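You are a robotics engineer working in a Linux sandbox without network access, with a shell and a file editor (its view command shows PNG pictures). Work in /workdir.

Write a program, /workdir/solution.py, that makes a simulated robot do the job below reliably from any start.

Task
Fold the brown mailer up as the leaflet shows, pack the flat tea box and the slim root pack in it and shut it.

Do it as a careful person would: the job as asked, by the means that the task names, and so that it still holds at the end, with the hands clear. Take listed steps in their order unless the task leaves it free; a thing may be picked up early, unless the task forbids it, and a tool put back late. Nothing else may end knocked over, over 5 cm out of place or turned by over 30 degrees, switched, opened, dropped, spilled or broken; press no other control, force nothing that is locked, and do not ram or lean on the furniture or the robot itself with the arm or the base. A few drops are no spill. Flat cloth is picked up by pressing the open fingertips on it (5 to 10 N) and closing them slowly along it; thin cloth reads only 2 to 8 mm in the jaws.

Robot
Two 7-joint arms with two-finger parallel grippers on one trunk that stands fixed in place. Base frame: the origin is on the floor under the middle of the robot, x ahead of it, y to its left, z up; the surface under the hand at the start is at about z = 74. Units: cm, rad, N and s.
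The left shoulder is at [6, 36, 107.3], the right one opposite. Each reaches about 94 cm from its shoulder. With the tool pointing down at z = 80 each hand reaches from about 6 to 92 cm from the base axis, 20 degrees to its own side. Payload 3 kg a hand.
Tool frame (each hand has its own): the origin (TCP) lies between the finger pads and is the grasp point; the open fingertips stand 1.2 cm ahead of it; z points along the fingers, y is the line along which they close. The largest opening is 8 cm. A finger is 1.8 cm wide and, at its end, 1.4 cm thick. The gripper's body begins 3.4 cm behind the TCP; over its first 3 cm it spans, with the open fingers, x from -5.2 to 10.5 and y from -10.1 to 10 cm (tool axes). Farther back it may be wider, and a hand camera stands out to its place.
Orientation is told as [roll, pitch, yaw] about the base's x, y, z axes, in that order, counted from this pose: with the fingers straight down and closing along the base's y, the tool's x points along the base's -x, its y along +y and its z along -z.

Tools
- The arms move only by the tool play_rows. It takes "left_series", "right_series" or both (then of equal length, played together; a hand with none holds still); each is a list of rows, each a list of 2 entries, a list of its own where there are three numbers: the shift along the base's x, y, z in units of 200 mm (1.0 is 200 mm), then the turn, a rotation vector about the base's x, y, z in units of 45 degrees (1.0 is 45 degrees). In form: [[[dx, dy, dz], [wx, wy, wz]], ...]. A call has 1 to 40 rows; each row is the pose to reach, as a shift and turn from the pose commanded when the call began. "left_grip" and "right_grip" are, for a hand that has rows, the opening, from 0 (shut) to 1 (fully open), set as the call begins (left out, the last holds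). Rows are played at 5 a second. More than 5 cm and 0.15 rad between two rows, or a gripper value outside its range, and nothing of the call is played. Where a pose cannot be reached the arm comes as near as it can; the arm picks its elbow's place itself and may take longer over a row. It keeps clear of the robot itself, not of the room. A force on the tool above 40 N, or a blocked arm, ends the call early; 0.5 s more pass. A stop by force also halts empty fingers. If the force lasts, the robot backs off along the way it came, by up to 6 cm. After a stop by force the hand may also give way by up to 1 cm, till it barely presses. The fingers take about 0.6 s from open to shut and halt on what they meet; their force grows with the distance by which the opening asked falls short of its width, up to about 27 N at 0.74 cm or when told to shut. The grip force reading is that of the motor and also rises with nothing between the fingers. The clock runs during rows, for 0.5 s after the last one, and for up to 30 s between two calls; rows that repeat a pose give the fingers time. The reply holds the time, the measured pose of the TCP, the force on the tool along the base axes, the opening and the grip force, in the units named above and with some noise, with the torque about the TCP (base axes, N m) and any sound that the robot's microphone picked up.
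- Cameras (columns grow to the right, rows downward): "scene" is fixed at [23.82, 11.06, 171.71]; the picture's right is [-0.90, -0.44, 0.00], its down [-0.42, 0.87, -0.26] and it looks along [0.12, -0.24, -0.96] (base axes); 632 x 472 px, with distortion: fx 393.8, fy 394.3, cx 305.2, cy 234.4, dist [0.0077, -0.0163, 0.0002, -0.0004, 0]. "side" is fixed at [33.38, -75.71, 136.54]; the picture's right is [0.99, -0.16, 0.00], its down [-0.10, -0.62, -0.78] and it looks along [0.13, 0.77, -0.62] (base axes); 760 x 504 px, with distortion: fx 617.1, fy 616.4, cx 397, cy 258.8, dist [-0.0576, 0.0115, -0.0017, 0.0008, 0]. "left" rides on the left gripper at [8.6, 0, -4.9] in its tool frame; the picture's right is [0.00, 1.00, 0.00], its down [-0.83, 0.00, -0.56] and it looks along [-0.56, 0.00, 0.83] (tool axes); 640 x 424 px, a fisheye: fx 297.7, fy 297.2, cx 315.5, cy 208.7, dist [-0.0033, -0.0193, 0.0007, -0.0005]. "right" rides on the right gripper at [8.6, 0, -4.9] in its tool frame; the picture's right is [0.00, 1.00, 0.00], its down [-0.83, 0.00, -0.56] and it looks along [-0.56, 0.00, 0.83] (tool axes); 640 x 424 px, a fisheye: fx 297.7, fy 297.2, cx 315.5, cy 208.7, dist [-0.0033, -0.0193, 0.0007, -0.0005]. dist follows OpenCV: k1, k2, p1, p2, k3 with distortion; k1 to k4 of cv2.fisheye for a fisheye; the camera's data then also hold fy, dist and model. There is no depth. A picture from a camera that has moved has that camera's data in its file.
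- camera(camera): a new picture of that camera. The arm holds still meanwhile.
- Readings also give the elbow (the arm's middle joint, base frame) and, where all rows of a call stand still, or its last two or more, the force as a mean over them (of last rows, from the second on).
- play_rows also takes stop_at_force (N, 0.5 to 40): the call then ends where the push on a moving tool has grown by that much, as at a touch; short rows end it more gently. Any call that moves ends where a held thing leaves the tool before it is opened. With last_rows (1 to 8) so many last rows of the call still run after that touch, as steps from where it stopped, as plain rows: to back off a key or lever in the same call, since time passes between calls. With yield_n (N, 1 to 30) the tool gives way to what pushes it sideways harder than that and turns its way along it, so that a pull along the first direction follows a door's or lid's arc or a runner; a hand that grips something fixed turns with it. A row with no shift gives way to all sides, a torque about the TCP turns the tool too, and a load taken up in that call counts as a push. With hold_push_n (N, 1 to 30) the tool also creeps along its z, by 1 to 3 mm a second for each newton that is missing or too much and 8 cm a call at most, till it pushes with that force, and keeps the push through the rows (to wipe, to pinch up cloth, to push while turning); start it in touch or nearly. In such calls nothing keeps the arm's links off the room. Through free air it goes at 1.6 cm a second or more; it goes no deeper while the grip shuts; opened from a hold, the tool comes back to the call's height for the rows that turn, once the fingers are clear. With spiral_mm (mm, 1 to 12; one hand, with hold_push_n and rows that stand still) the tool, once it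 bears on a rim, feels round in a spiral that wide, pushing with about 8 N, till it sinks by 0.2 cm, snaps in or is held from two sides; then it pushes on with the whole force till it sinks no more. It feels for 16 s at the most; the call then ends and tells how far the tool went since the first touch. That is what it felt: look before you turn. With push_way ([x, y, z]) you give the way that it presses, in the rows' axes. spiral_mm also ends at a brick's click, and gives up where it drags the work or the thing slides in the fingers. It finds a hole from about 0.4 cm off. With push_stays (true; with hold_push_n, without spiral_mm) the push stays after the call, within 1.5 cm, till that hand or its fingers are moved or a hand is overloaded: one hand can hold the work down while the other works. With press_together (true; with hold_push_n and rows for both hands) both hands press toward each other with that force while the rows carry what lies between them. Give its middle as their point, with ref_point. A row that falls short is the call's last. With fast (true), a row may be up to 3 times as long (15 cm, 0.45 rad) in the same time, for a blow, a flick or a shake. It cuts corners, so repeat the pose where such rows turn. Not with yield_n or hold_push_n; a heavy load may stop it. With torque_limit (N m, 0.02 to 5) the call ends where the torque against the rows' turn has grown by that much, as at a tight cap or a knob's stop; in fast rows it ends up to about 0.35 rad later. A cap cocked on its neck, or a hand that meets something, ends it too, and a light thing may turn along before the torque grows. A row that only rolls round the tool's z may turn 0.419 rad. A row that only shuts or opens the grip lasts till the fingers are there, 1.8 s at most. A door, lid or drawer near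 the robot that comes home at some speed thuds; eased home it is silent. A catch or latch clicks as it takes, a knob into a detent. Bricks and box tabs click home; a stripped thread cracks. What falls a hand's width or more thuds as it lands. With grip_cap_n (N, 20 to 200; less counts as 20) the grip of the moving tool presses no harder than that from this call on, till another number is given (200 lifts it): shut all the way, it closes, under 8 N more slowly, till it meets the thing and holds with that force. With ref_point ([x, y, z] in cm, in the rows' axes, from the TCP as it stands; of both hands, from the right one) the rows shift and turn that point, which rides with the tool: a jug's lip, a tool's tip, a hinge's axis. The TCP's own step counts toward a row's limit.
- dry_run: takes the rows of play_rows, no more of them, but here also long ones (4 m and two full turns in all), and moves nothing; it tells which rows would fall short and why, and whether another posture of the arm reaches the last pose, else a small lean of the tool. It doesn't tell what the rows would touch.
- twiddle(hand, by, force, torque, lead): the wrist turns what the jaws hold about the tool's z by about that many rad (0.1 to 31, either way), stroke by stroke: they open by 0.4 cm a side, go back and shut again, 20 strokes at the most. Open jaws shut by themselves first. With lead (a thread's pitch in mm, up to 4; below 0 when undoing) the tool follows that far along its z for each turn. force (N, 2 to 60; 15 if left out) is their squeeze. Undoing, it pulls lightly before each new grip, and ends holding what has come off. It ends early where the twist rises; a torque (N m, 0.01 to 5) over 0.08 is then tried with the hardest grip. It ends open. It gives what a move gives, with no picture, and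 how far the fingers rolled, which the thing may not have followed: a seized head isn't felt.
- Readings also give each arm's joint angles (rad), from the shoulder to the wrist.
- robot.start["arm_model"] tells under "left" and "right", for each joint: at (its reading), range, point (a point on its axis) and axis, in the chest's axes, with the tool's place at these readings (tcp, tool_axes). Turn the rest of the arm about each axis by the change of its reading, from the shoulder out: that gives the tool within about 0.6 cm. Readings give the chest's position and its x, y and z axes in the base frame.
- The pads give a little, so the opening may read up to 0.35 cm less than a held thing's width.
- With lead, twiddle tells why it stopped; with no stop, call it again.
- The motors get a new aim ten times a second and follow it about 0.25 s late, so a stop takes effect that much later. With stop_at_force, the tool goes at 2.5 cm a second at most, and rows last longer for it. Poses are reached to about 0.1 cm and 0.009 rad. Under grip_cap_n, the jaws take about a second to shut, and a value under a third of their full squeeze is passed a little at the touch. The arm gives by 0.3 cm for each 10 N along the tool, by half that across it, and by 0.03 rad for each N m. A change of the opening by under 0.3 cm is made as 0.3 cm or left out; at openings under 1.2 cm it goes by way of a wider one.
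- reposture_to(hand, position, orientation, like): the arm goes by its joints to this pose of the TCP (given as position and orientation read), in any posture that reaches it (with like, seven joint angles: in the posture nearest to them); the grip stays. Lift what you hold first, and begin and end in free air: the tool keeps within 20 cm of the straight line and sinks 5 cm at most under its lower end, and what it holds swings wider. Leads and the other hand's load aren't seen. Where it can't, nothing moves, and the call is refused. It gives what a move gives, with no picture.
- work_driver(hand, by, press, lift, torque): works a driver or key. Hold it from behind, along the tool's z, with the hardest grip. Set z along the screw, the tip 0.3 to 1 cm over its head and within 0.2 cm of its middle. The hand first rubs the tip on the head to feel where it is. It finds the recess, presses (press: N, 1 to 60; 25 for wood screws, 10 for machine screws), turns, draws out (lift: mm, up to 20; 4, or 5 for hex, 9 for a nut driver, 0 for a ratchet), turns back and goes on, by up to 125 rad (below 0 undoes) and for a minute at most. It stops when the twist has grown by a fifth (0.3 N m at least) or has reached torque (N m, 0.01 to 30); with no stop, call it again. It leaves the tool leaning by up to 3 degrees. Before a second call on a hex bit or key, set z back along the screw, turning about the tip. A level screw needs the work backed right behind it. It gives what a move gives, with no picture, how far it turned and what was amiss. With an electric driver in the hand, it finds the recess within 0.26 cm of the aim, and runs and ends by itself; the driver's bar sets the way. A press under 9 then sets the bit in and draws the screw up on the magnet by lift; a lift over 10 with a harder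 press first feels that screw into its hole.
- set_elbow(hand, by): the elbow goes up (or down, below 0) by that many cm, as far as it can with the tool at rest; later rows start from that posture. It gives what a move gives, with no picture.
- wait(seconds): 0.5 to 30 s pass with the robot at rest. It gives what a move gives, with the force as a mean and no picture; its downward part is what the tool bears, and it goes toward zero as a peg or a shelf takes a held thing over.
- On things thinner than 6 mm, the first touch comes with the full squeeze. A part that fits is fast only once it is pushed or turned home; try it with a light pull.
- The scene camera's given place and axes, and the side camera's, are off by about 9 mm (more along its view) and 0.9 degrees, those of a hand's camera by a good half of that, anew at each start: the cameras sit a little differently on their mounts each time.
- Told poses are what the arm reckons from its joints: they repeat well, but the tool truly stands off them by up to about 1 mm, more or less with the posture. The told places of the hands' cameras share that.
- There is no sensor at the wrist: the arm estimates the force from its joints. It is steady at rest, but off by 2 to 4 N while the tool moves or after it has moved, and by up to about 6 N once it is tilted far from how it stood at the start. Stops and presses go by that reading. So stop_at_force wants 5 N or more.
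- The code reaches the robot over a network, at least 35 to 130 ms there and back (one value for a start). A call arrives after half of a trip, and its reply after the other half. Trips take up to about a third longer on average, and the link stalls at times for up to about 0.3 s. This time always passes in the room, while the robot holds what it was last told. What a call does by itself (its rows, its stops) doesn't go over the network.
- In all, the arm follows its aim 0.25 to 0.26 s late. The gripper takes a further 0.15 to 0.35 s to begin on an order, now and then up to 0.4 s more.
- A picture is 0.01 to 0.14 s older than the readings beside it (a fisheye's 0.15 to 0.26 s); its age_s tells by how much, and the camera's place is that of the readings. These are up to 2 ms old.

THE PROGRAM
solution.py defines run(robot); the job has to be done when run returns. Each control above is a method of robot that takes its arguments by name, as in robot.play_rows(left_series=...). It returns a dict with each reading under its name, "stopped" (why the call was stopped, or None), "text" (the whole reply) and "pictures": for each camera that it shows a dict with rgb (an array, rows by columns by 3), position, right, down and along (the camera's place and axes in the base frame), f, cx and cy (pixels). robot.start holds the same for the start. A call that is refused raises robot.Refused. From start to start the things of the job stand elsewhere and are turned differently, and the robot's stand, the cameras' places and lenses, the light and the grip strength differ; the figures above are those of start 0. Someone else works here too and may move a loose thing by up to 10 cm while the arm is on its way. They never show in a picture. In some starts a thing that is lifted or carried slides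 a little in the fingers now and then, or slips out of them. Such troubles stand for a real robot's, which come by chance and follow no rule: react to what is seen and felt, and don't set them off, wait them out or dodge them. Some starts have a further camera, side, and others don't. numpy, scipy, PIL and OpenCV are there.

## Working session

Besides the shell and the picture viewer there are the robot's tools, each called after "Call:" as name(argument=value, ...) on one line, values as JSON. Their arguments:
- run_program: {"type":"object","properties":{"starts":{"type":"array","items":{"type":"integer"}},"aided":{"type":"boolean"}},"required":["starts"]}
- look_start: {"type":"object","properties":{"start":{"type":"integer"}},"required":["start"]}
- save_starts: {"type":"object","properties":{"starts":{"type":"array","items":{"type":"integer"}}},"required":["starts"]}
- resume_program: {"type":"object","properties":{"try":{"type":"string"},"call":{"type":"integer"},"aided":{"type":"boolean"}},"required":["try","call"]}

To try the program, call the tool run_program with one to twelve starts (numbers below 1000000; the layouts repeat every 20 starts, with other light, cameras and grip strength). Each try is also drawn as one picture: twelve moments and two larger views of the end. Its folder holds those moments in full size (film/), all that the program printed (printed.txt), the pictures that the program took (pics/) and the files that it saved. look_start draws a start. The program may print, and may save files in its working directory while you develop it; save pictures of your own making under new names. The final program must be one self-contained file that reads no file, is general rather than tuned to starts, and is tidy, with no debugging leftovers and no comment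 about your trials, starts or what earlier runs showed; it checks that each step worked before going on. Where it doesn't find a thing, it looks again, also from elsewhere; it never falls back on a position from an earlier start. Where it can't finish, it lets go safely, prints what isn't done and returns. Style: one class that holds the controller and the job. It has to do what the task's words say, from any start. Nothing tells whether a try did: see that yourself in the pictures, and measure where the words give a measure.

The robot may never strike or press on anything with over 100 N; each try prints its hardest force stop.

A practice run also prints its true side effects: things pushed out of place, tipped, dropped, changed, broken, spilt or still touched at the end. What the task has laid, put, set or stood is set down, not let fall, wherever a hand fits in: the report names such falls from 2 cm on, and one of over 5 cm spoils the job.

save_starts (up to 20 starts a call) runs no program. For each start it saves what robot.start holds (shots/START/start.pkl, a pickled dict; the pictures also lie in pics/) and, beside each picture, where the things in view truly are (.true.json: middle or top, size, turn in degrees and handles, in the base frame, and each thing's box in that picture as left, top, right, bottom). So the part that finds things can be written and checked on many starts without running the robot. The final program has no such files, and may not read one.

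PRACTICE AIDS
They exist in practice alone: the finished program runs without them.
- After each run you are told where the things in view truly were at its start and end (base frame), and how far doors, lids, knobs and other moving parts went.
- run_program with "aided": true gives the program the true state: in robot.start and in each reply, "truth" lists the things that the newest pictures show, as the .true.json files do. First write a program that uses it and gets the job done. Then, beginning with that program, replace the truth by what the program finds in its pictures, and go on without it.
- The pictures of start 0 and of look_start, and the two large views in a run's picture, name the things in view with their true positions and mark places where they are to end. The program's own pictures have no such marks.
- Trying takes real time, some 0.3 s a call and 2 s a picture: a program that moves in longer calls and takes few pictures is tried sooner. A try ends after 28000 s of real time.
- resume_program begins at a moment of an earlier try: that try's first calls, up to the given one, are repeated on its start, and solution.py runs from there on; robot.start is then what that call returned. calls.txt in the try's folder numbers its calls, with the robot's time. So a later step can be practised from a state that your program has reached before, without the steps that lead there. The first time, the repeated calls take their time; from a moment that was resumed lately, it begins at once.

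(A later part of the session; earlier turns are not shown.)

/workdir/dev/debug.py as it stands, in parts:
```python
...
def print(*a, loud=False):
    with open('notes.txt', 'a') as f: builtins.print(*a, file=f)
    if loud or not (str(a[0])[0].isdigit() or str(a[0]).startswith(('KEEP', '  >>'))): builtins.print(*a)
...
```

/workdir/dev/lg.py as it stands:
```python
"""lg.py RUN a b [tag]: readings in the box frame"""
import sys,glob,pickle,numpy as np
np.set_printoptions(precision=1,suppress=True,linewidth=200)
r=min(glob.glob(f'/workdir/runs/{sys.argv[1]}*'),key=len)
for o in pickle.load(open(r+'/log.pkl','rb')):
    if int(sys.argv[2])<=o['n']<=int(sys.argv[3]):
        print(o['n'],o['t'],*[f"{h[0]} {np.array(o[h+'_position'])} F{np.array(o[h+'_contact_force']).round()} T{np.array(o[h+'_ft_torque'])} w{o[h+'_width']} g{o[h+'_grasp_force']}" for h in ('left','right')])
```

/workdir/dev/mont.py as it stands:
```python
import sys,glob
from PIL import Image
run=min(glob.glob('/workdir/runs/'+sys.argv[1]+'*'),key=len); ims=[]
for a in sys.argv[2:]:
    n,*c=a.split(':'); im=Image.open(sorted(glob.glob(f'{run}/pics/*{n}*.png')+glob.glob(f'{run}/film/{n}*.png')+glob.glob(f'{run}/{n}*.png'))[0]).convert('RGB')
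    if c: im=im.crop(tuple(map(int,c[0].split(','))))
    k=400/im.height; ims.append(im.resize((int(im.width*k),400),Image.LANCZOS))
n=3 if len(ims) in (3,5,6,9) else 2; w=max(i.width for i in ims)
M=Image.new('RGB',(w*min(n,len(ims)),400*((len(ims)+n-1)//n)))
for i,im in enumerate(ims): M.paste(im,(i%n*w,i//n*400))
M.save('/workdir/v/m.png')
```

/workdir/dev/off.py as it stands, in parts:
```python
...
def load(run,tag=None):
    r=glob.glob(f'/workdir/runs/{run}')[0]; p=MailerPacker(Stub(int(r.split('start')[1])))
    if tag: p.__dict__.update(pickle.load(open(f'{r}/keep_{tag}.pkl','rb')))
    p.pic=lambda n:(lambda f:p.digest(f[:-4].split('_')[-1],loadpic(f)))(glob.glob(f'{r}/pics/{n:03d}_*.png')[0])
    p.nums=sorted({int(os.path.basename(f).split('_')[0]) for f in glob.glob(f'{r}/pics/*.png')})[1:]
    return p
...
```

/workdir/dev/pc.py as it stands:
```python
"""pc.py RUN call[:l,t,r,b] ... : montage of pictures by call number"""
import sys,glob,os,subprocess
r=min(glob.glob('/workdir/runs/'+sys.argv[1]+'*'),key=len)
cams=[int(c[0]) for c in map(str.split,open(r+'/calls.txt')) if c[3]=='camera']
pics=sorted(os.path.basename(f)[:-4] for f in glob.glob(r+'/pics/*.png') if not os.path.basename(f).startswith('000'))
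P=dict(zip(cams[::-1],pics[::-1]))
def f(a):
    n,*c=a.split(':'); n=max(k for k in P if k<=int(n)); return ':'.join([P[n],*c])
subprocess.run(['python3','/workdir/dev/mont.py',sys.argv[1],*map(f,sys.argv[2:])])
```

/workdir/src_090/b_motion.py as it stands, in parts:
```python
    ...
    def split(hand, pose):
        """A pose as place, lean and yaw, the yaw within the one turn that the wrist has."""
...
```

```bash
cd /workdir && python3 dev/lg.py 090_start71 30 35 | cut -c1-200; python3 dev/lg.py 090_start71 43 48 | cut -c1-200; python3 dev/lg.py 090_start71 57 63 | cut -c1-200; cat > dev/sl.py <<'E'
import glob,pickle,numpy as np
np.set_printoptions(precision=2,suppress=True,linewidth=200)
for r in sorted(glob.glob('/workdir/runs/08[79]_*')+glob.glob('/workdir/runs/090_*')):
    L={o['n']:o for o in pickle.load(open(r+'/log.pkl','rb'))}
    for l in open(r+'/notes.txt'):
        if ' cage ' in l:
            n=int(l.split()[0]); print(r[-11:],*[f"{h[0]} z{L[k][h+'_position'][2]-75.22:.2f} F{L[k][h+'_contact_force'][2]:.0f}" for k in (n+1,n+2) for h in ('left','right')],np.array(L[n+2]['left_joint angles']))
E
python3 dev/sl.py; python3 dev/pc.py 090_start71 31 32 35 48
```

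```text
30 51.7 l [53.8  3.  76.5] F[-0. -0.  0.] T[ 0.  -0.1 -0.1] w0.0 g29.1 r [ 61.2 -19.6  76.5] F[1. 1. 1.] T[-0.2 -0.2  0.1] w0.0 g32.2
33 53.5 l [53.9  3.  75.3] F[-0.  0.  0.] T[-0.1  0.  -0. ] w0.0 g29.3 r [ 61.2 -19.7  75.3] F[-0.  1.  1.] T[-0.2 -0.3  0.3] w0.0 g31.7
34 56.7 l [50.3  5.  75.3] F[-1.  1. -1.] T[-0.1  0.  -0. ] w0.0 g0.0 r [ 56.6 -16.5  75.3] F[-0.  0.  2.] T[-0.1 -0.3  0. ] w0.0 g31.6
43 71.4 l [50.6  5.2 76.4] F[ 0.  1. -1.] T[-0.1  0.1  0.1] w0.0 g31.5 r [ 57.4 -17.5  76.5] F[1. 0. 2.] T[-0.1 -0.1  0.1] w0.0 g31.4
46 73.3 l [50.6  5.2 75.4] F[-1.  2.  2.] T[-0.1  0.   0.1] w0.0 g32.4 r [ 57.3 -17.6  75.3] F[1. 1. 0.] T[-0.2 -0.1  0.1] w0.0 g32.0
47 75.9 l [48.1  5.3 75.5] F[-1.  1. -0.] T[-0.  -0.2 -0.1] w1.0 g0.0 r [ 53.3 -16.8  75.3] F[0. 0. 2.] T[ 0.  -0.   0.1] w0.0 g32.4
57 92.4 l [47.9  4.9 76.5] F[-0.  0. -1.] T[-0. -0.  0.] w0.0 g31.5 r [ 54.2 -17.9  76.5] F[-1.  0.  2.] T[ 0.  -0.2  0.2] w0.0 g32.2
60 94.2 l [47.9  5.  75.4] F[-0.  1. -1.] T[-0.  -0.1  0.1] w0.0 g31.9 r [ 54.2 -17.9  75.3] F[0. 0. 1.] T[-0.1 -0.3  0.2] w0.0 g32.2
61 98.1 l [52.2  1.6 75.4] F[-2.  2.  2.] T[-0.1 -0.   0.1] w0.0 g31.2 r [ 52.1 -21.1  75.3] F[-0.  0. -1.] T[ 0.  -0.4  0.2] w0.0 g31.5
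62 100.3 l [52.1  1.6 99.3] F[-0.  0. -2.] T[-0.  -0.  -0.1] w0.0 g31.4 r [ 52.1 -21.1  99.2] F[1. 2. 1.] T[-0.1 -0.   0.2] w0.0 g31.9
63 103.1 l [ 46.9  40.  101. ] F[-1. -1. -1.] T[ 0.1 -0.1 -0.1] w0.0 g31.8 r [ 47.1 -40.  101. ] F[-1.  1.  2.] T[-0.1 -0.2  0.2] w0.0 g31.4
087_start23 l z0.13 F1 r z0.16 F-0 l z0.07 F0 r z0.10 F-1 [-0.95  1.04  1.07  2.28 -1.42  0.88  1.22]
087_start27 l z0.13 F1 r z0.04 F0 l z0.13 F1 r z0.12 F1 [-0.84  1.04  1.11  2.44 -1.52  0.9   1.47]
087_start32 l z0.13 F1 r z0.13 F0 l z0.12 F1 r z0.11 F0 [-0.25  1.17  1.    1.8  -1.23  0.96  1.22]
087_start34 l z0.06 F-0 r z0.06 F-0 l z0.12 F0 r z0.05 F-2 [-0.49  1.03  1.03  2.17 -1.34  0.86  1.44]
087_start35 l z0.07 F0 r z0.09 F-1 l z0.09 F0 r z0.13 F-1 [-1.11  1.13  1.16  2.51 -1.62  0.98  1.35]
087_start36 l z0.10 F0 r z0.13 F-0 l z0.09 F1 r z0.08 F-0 [-0.61  1.14  1.11  2.2  -1.45  0.96  1.33]
087_start38 l z0.06 F1 r z0.15 F-1 l z0.06 F0 r z0.15 F-1 [-0.73  1.05  1.11  2.42 -1.52  0.9   1.52]
087_start39 l z0.11 F1 r z0.10 F1 l z0.10 F-1 r z0.18 F3 [-0.34  1.18  1.02  1.8  -1.25  0.98  1.2 ]
089_start42 l z0.06 F1 r z0.13 F0 l z0.06 F1 r z0.15 F1 [-0.25  1.16  0.99  1.79 -1.23  0.96  1.25]
089_start46 l z0.06 F1 r z0.12 F-1 l z0.08 F2 r z0.14 F0 [-0.9   1.11  1.15  2.48 -1.59  0.96  1.52]
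089_start52 l z0.15 F2 r z0.11 F-0 l z0.13 F0 r z0.04 F-0 [-0.25  1.17  1.01  1.8  -1.24  0.97  1.24]
089_start54 l z0.04 F2 r z0.13 F1 l z0.08 F0 r z0.08 F-1 [-0.5   1.    1.02  2.23 -1.35  0.82  1.47]
089_start58 l z0.05 F-1 r z0.07 F1 l z0.09 F-2 r z0.09 F-1 [-0.73  1.03  1.1   2.42 -1.51  0.88  1.53]
089_start63 l z0.18 F2 r z0.11 F1 l z0.10 F0 r z0.13 F0 [-0.94  1.04  1.06  2.27 -1.42  0.87  1.23]
090_start42 l z0.13 F2 r z0.15 F1 l z0.11 F-0 r z0.14 F1 [-0.25  1.16  0.99  1.79 -1.21  0.96  1.24]
090_start48 l z0.12 F1 r z0.07 F-0 l z0.11 F-0 r z0.08 F0 [-0.64  1.05  1.06  2.24 -1.4   0.87  1.35]
090_start71 l z0.12 F0 r z0.08 F1 l z0.11 F-1 r z0.05 F2 [-0.46  1.06  1.02  2.1  -1.33  0.88  1.41]
090_start71 l z0.16 F2 r z0.04 F0 l z0.24 F-0 r z0.11 F2 [-0.49  1.06  1.05  2.16 -1.36  0.89  1.45]
090_start71 l z0.14 F-1 r z0.09 F1 l z0.15 F2 r z0.09 F-1 [-0.39  1.15  1.06  1.97 -1.32  0.97  1.39]
```

View /workdir/v/m.png

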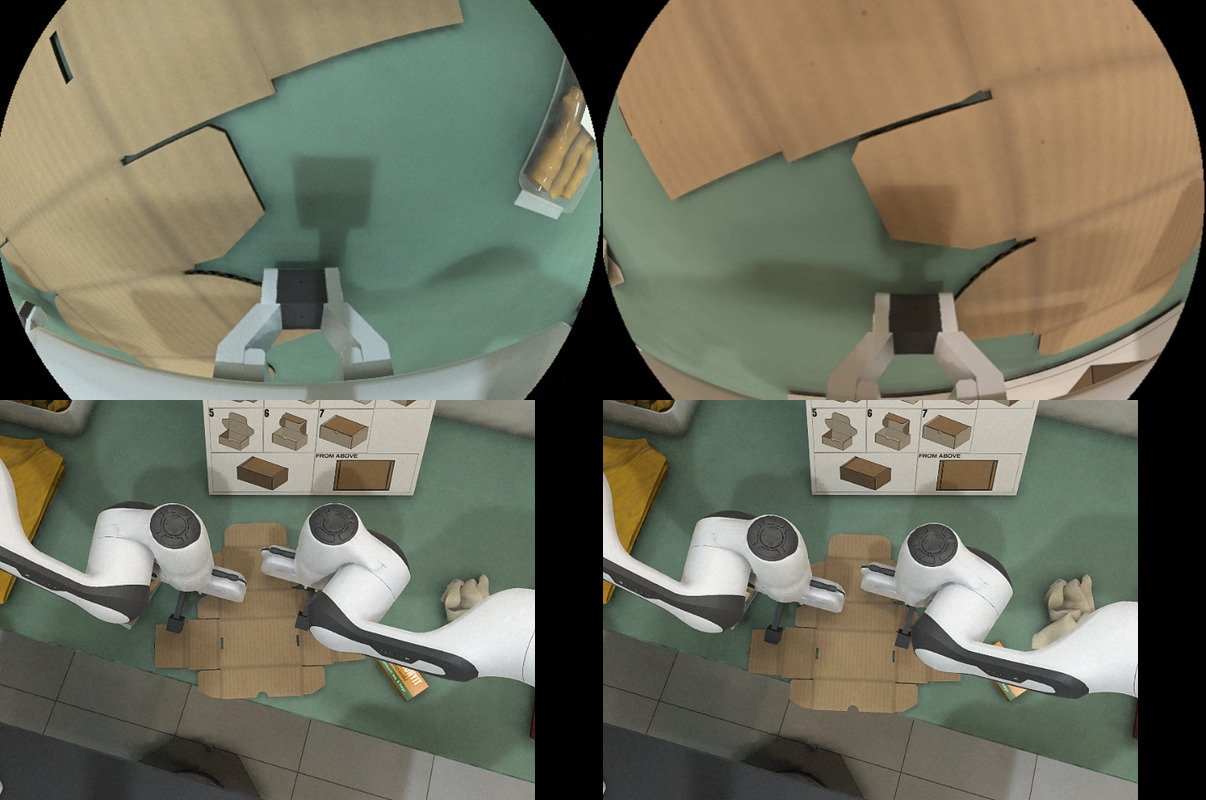

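```bash
cd /workdir && cat mk.py && grep -n "7.4, 2.15" src/*.py; grep -n "TIP + 0.09" src/*.py; wc -l src/*.py
```

```text
#!/usr/bin/env python3
"""mk.py [trial.py [RUN tag N]] : no args = final program"""
import sys,glob,re
s=''.join(open(f).read() for f in sorted(glob.glob('/workdir/src/*.py')))
a=sys.argv[1:]
if a:
    s+=open('/workdir/dev/debug.py').read()+open(a[0]).read()
    s+='\nKEPT=%r\nN0=%s\n'%((open(min(glob.glob(f'/workdir/runs/{a[1]}*/**/keep_{a[2]}.pkl',recursive=True),key=len),'rb').read(),a[3]) if len(a)>1 else (None,0))
else: s=re.sub(r'(?m)^ *self\.note\(.*\n','',s)
open('/workdir/solution.py','w').write(s); compile(s,'s','exec')
src/d_job.py:281:        drag = (7.8, 4.2, 5.6), (7.4, 2.8, 5.5), (7.4, 1.7, 5.38), (7.4, 2.15, 5.43)
src/d_job.py:50:        level[:3, 3] = apply(box, [*np.linalg.solve(normals, offsets + reach + play), TIP + 0.09])
   88 src/a_head.py
  172 src/b_motion.py
  284 src/c_vision.py
  640 src/d_job.py
   70 src/e_top.py
 1254 total
```

```bash
cd /workdir && cat src/a_head.py src/b_motion.py
```

```text
"""Folds a die-cut mailer with two arms, packs two flat things in it and shuts it.

Lengths are in cm and angles in degrees; poses are 4x4 matrices. The mailer's own frame lies on
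the table under the middle of its floor: x to the right wall, y to the lid, z up.
"""
import re
from contextlib import suppress
from functools import partial
from itertools import product

import cv2
import numpy as np
from scipy.spatial.transform import Rotation

SIDES = {"left": -1, "right": 1}
OTHER = {"left": "right", "right": "left"}
CAMERAS = "scene", "left", "right"
HEIGHT = 74.0  # of the table
TIP = 1.22  # from the TCP to the fingertips
AJAR = 0.15  # the opening at which the fingers are shut without squeezing
CELL = 0.25  # of the maps of the table
GRID = np.dstack(np.meshgrid(np.arange(10, 90, CELL), np.arange(-60, 60, CELL), HEIGHT))
GOODS = {"tea box": (10.0, 5.0), "root pack": (12.0, 4.6)}
THICK = 1.7  # of either of the goods
PLACE = {"x": 3, "y": 3, "yaw": 8}  # how far the mailer's place is doubted when it is measured
DOWN = np.diag([-1.0, 1, -1, 1])
ELBOW_OUT = [-1.84, 1.16, 1.92, 2.5, -1.05, 1.44, -0.7]  # the posture that keeps the arms apart
CARD_TINT = np.array([0.35, -0.15], np.float32)  # log(R/G), log(B/G) of the card against the table


def shift(x=0.0, y=0.0, z=0.0):
    pose = np.eye(4)
    pose[:3, 3] = x, y, z
    return pose


def turn(x=0.0, y=0.0, z=0.0):
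    """The turn by this rotation vector."""
    pose = np.eye(4)
    pose[:3, :3] = cv2.Rodrigues(np.radians([x, y, z]))[0]
    return pose


def apply(pose, points):
    return np.asarray(points) @ pose[:3, :3].T + pose[:3, 3]


def unit(angle):
    return np.array([np.cos(np.radians(angle)), np.sin(np.radians(angle))])


def wrap(angle, period=360):
    return (angle + period / 2) % period - period / 2


def mirrored(*half):
    return list(half) + [(-x, y) for x, y in half[::-1]]


def die_cut():
    """Each panel's parent, its crease on the parent and its outline (along, away from the crease)."""
    ear = [(-0.3, 0), (-0.3, 4.0), (-0.7, 4.3), (-4.0, 4.3), (-5.45, 1.9), (-5.45, 0)]
    wing = [(-0.1, 0), (-0.5, 1.3), (-1.8, 3.0), (-4.0, 4.8), (-6.5, 4.8), (-8.35, 0)]
    panels = {
        "floor": (None, shift(0, -4.66, 0.15), mirrored((7.84, 0), (7.84, 9.32))),
        "front": ("floor", np.diag([1.0, -1, 1, 1]), mirrored((7.48, 0), (7.48, 5.68), (1.05, 5.68), (0.55, 4.8))),
        "back": ("floor", shift(y=9.32), mirrored((7.48, 0), (7.48, 5.68))),
        "lid": ("back", shift(y=5.68), mirrored((6.7, 0), (6.7, 8.97))),
        "tuck": ("lid", shift(y=8.97), mirrored((6.3, 0), (6.3, 3.0), (5.7, 4.3), (4.4, 5.0))),
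    }
    for side, sign in SIDES.items():
        for name, parent, root, outline in (
                ("front ear", "front", shift(7.48), ear),
                ("back ear", "back", shift(7.48), ear),
                ("wing", "lid", shift(6.7), wing),
                ("outer", "floor", shift(7.84, 4.66), mirrored((4.8, 0), (4.8, 5.69)))):
            panels[f"{side} {name}"] = parent, np.diag([sign, 1.0, 1, 1]) @ root @ turn(z=-90), outline
        panels[f"{side} top"] = f"{side} outer", shift(y=5.69), mirrored((4.4, 0), (4.4, 0.69))
        panels[f"{side} inner"] = f"{side} top", shift(y=0.69), mirrored((4.4, 0), (4.1, 5.58))
    return panels


PANELS = die_cut()


class MailerPacker:
    """Drives the arms, keeps a model of the mailer fitted to the pictures and does the job step by step."""

    def __init__(self, robot):
        self.robot = robot
        self.reading = robot.start
        self.aim = {hand: self.pose(hand) for hand in SIDES}
        self.clicked = False
        self.table_tint = {}
        self.faces = {}
        self.rim = {name: self.cut_up(outline) for name, (_, _, outline) in PANELS.items()}
        mounts = [(camera, i) for camera in CAMERAS for i in range(6)]
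        self.state = dict.fromkeys(["tipped", *PANELS, *mounts], 0.0) | {"x": 45.0, "y": 0.0, "yaw": -90.0}
        self.near, self.far = "right", "left"
        self.bench = None
        self.room = None

    # ---------------------------------------------------------------- moving

    def pose(self, hand):
        """The measured pose of a hand's tool."""
        vector = Rotation.from_euler("xyz", self.reading[f"{hand}_orientation"]).as_rotvec(degrees=True)
        return shift(*self.reading[f"{hand}_position"]) @ turn(*vector) @ DOWN

    def width(self, hand):
        return self.reading[f"{hand}_width"]

    def force(self, hand):
        return np.linalg.norm(self.reading[f"{hand}_contact_force"])

    @property
    def box(self):
        """The pose of the mailer's frame."""
        return shift(self.state["x"], self.state["y"], HEIGHT) @ turn(z=self.state["yaw"])

    @box.setter
    def box(self, pose):
        self.state.update(x=pose[0, 3], y=pose[1, 3], yaw=np.degrees(np.arctan2(pose[1, 0], pose[0, 0])))

    def at(self, hand, point, camera, ahead=0.0, lean=0.0, nod=0.0, tool=(0, 0, 0), frame=None):
        """The pose that puts a point of the tool on a point of the mailer, mirrored for the left hand.

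        The hand's camera stands out toward the bearing `camera` (0 is outward, 90 toward the lid);
        the hand then leans toward its camera by `nod`, outward by `lean` and to the front by `ahead`.
        """
        sign = SIDES[hand]
        local = shift(*point) @ turn(x=ahead) @ turn(y=lean) @ turn(z=camera + 180) @ DOWN
        local = local @ turn(y=-nod) @ shift(*-np.array(tool))
        return (self.box if frame is None else frame) @ np.diag([sign, 1, 1, 1]) @ local @ np.diag([1, sign, 1, 1])

    @staticmethod
    def split(hand, pose):
        """A pose as place, lean and yaw, the yaw within the one turn that the wrist has."""
        axis = np.cross([0, 0, -1], pose[:3, 2])
        size = np.linalg.norm(axis)
        lean = axis / max(size, 1e-9) * np.degrees(np.arctan2(size, -pose[2, 2]))
        upright = turn(*-lean) @ pose @ DOWN
        middle = np.degrees(np.arctan2(pose[1, 3] + 36 * SIDES[hand], pose[0, 3] - 6)) + 45 * SIDES[hand]
        yaw = middle + wrap(np.degrees(np.arctan2(upright[1, 0], upright[0, 0])) - middle)
        return np.array([*pose[:3, 3], *lean[:2], yaw])

    def rows(self, paths, step):
        """Cuts the hands' paths into rows of equal count, none longer than a step."""
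        rows = {hand: [self.aim[hand]] for hand in paths}
        for index in range(max(map(len, paths.values()))):
            legs, count = {}, 1
            for hand, path in paths.items():
                start = self.split(hand, rows[hand][-1])
                change = self.split(hand, path[min(index, len(path) - 1)]) - start
                legs[hand] = start, change
                count = max(count, np.linalg.norm(change[:3]) / step, (np.hypot(*change[3:5]) + abs(change[5])) / 8.3)
            for hand, (start, change) in legs.items():
                for row in np.linspace(start, start + change, int(np.ceil(count - 1e-6)) + 1)[1:]:
                    rows[hand].append(shift(*row[:3]) @ turn(*row[3:5]) @ turn(z=row[5]) @ DOWN)
        return {hand: path[1:] for hand, path in rows.items()}

    def series(self, hand, rows):
        """These poses as play_rows takes them."""
        start = self.aim[hand]
        return [[((row[:3, 3] - start[:3, 3]) / 20).tolist(),
                 (Rotation.from_matrix(row[:3, :3] @ start[:3, :3].T).as_rotvec(degrees=True) / 45).tolist()]
                for row in rows]

    def move(self, paths, grips=None, step=3.0, rest=0.0, laden=False, **options):
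        """Moves the hands through their poses and rests there; False if a touch that was asked for ended it.

        A slow move goes on after a jolt that has passed, and so does any move that fell a little short.
        """
        paths = {hand: path + path[-1:] * round(5 * rest) for hand, path in self.rows(paths, step).items()}
        options.update({f"{hand}_grip": min(opening, 8) / 8 for hand, opening in (grips or {}).items()})
        upsets = 0
        while any(paths.values()):
            rows = self.rows(paths, max(step, 1))
            self.reading = self.robot.play_rows(
                **{f"{hand}_series": self.series(hand, path[:40]) for hand, path in rows.items()}, **options)
            text, stopped = self.reading["text"], self.reading["stopped"]
            self.clicked |= "click" in text
            upset = bool(stopped) or "out of reach" in text
            played = max(int(last[1]), 1) if upset and (last := re.search(r"row (\d+)", text)) else 40
            self.aim.update({hand: path[:played][-1] for hand, path in rows.items()})
            short = any(np.abs(self.pose(hand) - self.aim[hand]).max() > 1.5 for hand in rows)
            if upset or short:
                self.aim.update({hand: self.pose(hand) for hand in rows})
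                upsets += 1
            if stopped and "stop_at_force" in options:
                return False
            slipped = "left the tool" in text
            if slipped and laden:
                raise RuntimeError("it has slipped out of the fingers")
            if upsets > 2 or not slipped and (short or stopped and (step > 0.3 or laden)):
                raise RuntimeError("an arm was held up")
            paths = {hand: path[played:] or path[-1:] * bool(stopped) for hand, path in rows.items()}
        return True

    def go(self, hand, *path, grip=None, **options):
        """Moves one hand; with no path, only its fingers."""
        return self.move({hand: path or [self.aim[hand]]}, None if grip is None else {hand: grip}, **options)

    def rise(self, hand, by, **options):
        return self.go(hand, shift(z=by) @ self.aim[hand], **options)

    def back_off(self, hand, by, **options):
        return self.go(hand, self.aim[hand] @ shift(z=-by), **options)

    def settle(self, hand, *path, **options):
        """Moves a free hand and takes its aim anew from where it comes to rest."""
        self.go(hand, *path, rest=0.6, **options)
        self.aim[hand] = self.pose(hand)

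    @staticmethod
    def above(pose):
        return shift(z=max(2, HEIGHT + 17 - pose[2, 3])) @ pose

    def approach(self, hand, *path, **options):
        """Brings a free hand down to these poses from above."""
        self.settle(hand, self.above(path[0]), *path, **options)

    def park(self, *hands):
        """Takes free hands to their own sides, open, the cameras looking in."""
        homes = {hand: shift(47, -40 * SIDES[hand], HEIGHT + 27) @ turn(z=80 * SIDES[hand]) @ DOWN for hand in hands}
        away = [hand for hand in hands if np.abs(self.aim[hand] - homes[hand]).max() > 0.5]
        if away:
            with suppress(RuntimeError):
                self.move({hand: [self.above(self.aim[hand]), homes[hand]] for hand in away}, step=4)
        for hand in hands:
            if np.abs(np.subtract(self.reading[f"{hand}_joint angles"], ELBOW_OUT)).max() <= 0.15:
                continue
            with suppress(self.robot.Refused):
                self.reading = self.robot.reposture_to(hand=hand, position=homes[hand][:3, 3].tolist(),
                                                       orientation=[0, 0, 1.4 * SIDES[hand]], like=ELBOW_OUT)
                self.aim[hand] = self.pose(hand)
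        self.move({hand: [homes[hand]] for hand in hands}, dict.fromkeys(hands, 8), rest=0.6)
        self.aim.update({hand: self.pose(hand) for hand in hands})

    def pinch(self, hand):
        """Shuts the fingers and checks that they hold one layer of card."""
        self.go(hand, grip=0, rest=1.0, grip_cap_n=200)
        self.check_pinch(hand)

    def check_pinch(self, *hands):
        if not all(0.12 < self.width(hand) < 0.75 for hand in hands):
            raise RuntimeError("the card is not between the fingers")

    def let_go(self, hand, opening=2.4, by=7):
        self.go(hand, grip=opening, rest=0.8)
        self.back_off(hand, by)

    def press_down(self, hand, pose):
        """Sets the shut fingers on the card from just above and leaves them pressing on it."""
        self.settle(hand, shift(z=11) @ pose, shift(z=3) @ pose, grip=AJAR)
        self.go(hand, shift(z=0.6) @ pose)
        if self.rise(hand, -2.4, step=0.2, stop_at_force=10):
            raise RuntimeError("there is nothing to hold down")
        self.rise(hand, -0.65, step=0.15)
        self.note(f"press {self.aim[hand][2, 3] - pose[2, 3]:.2f}")
```

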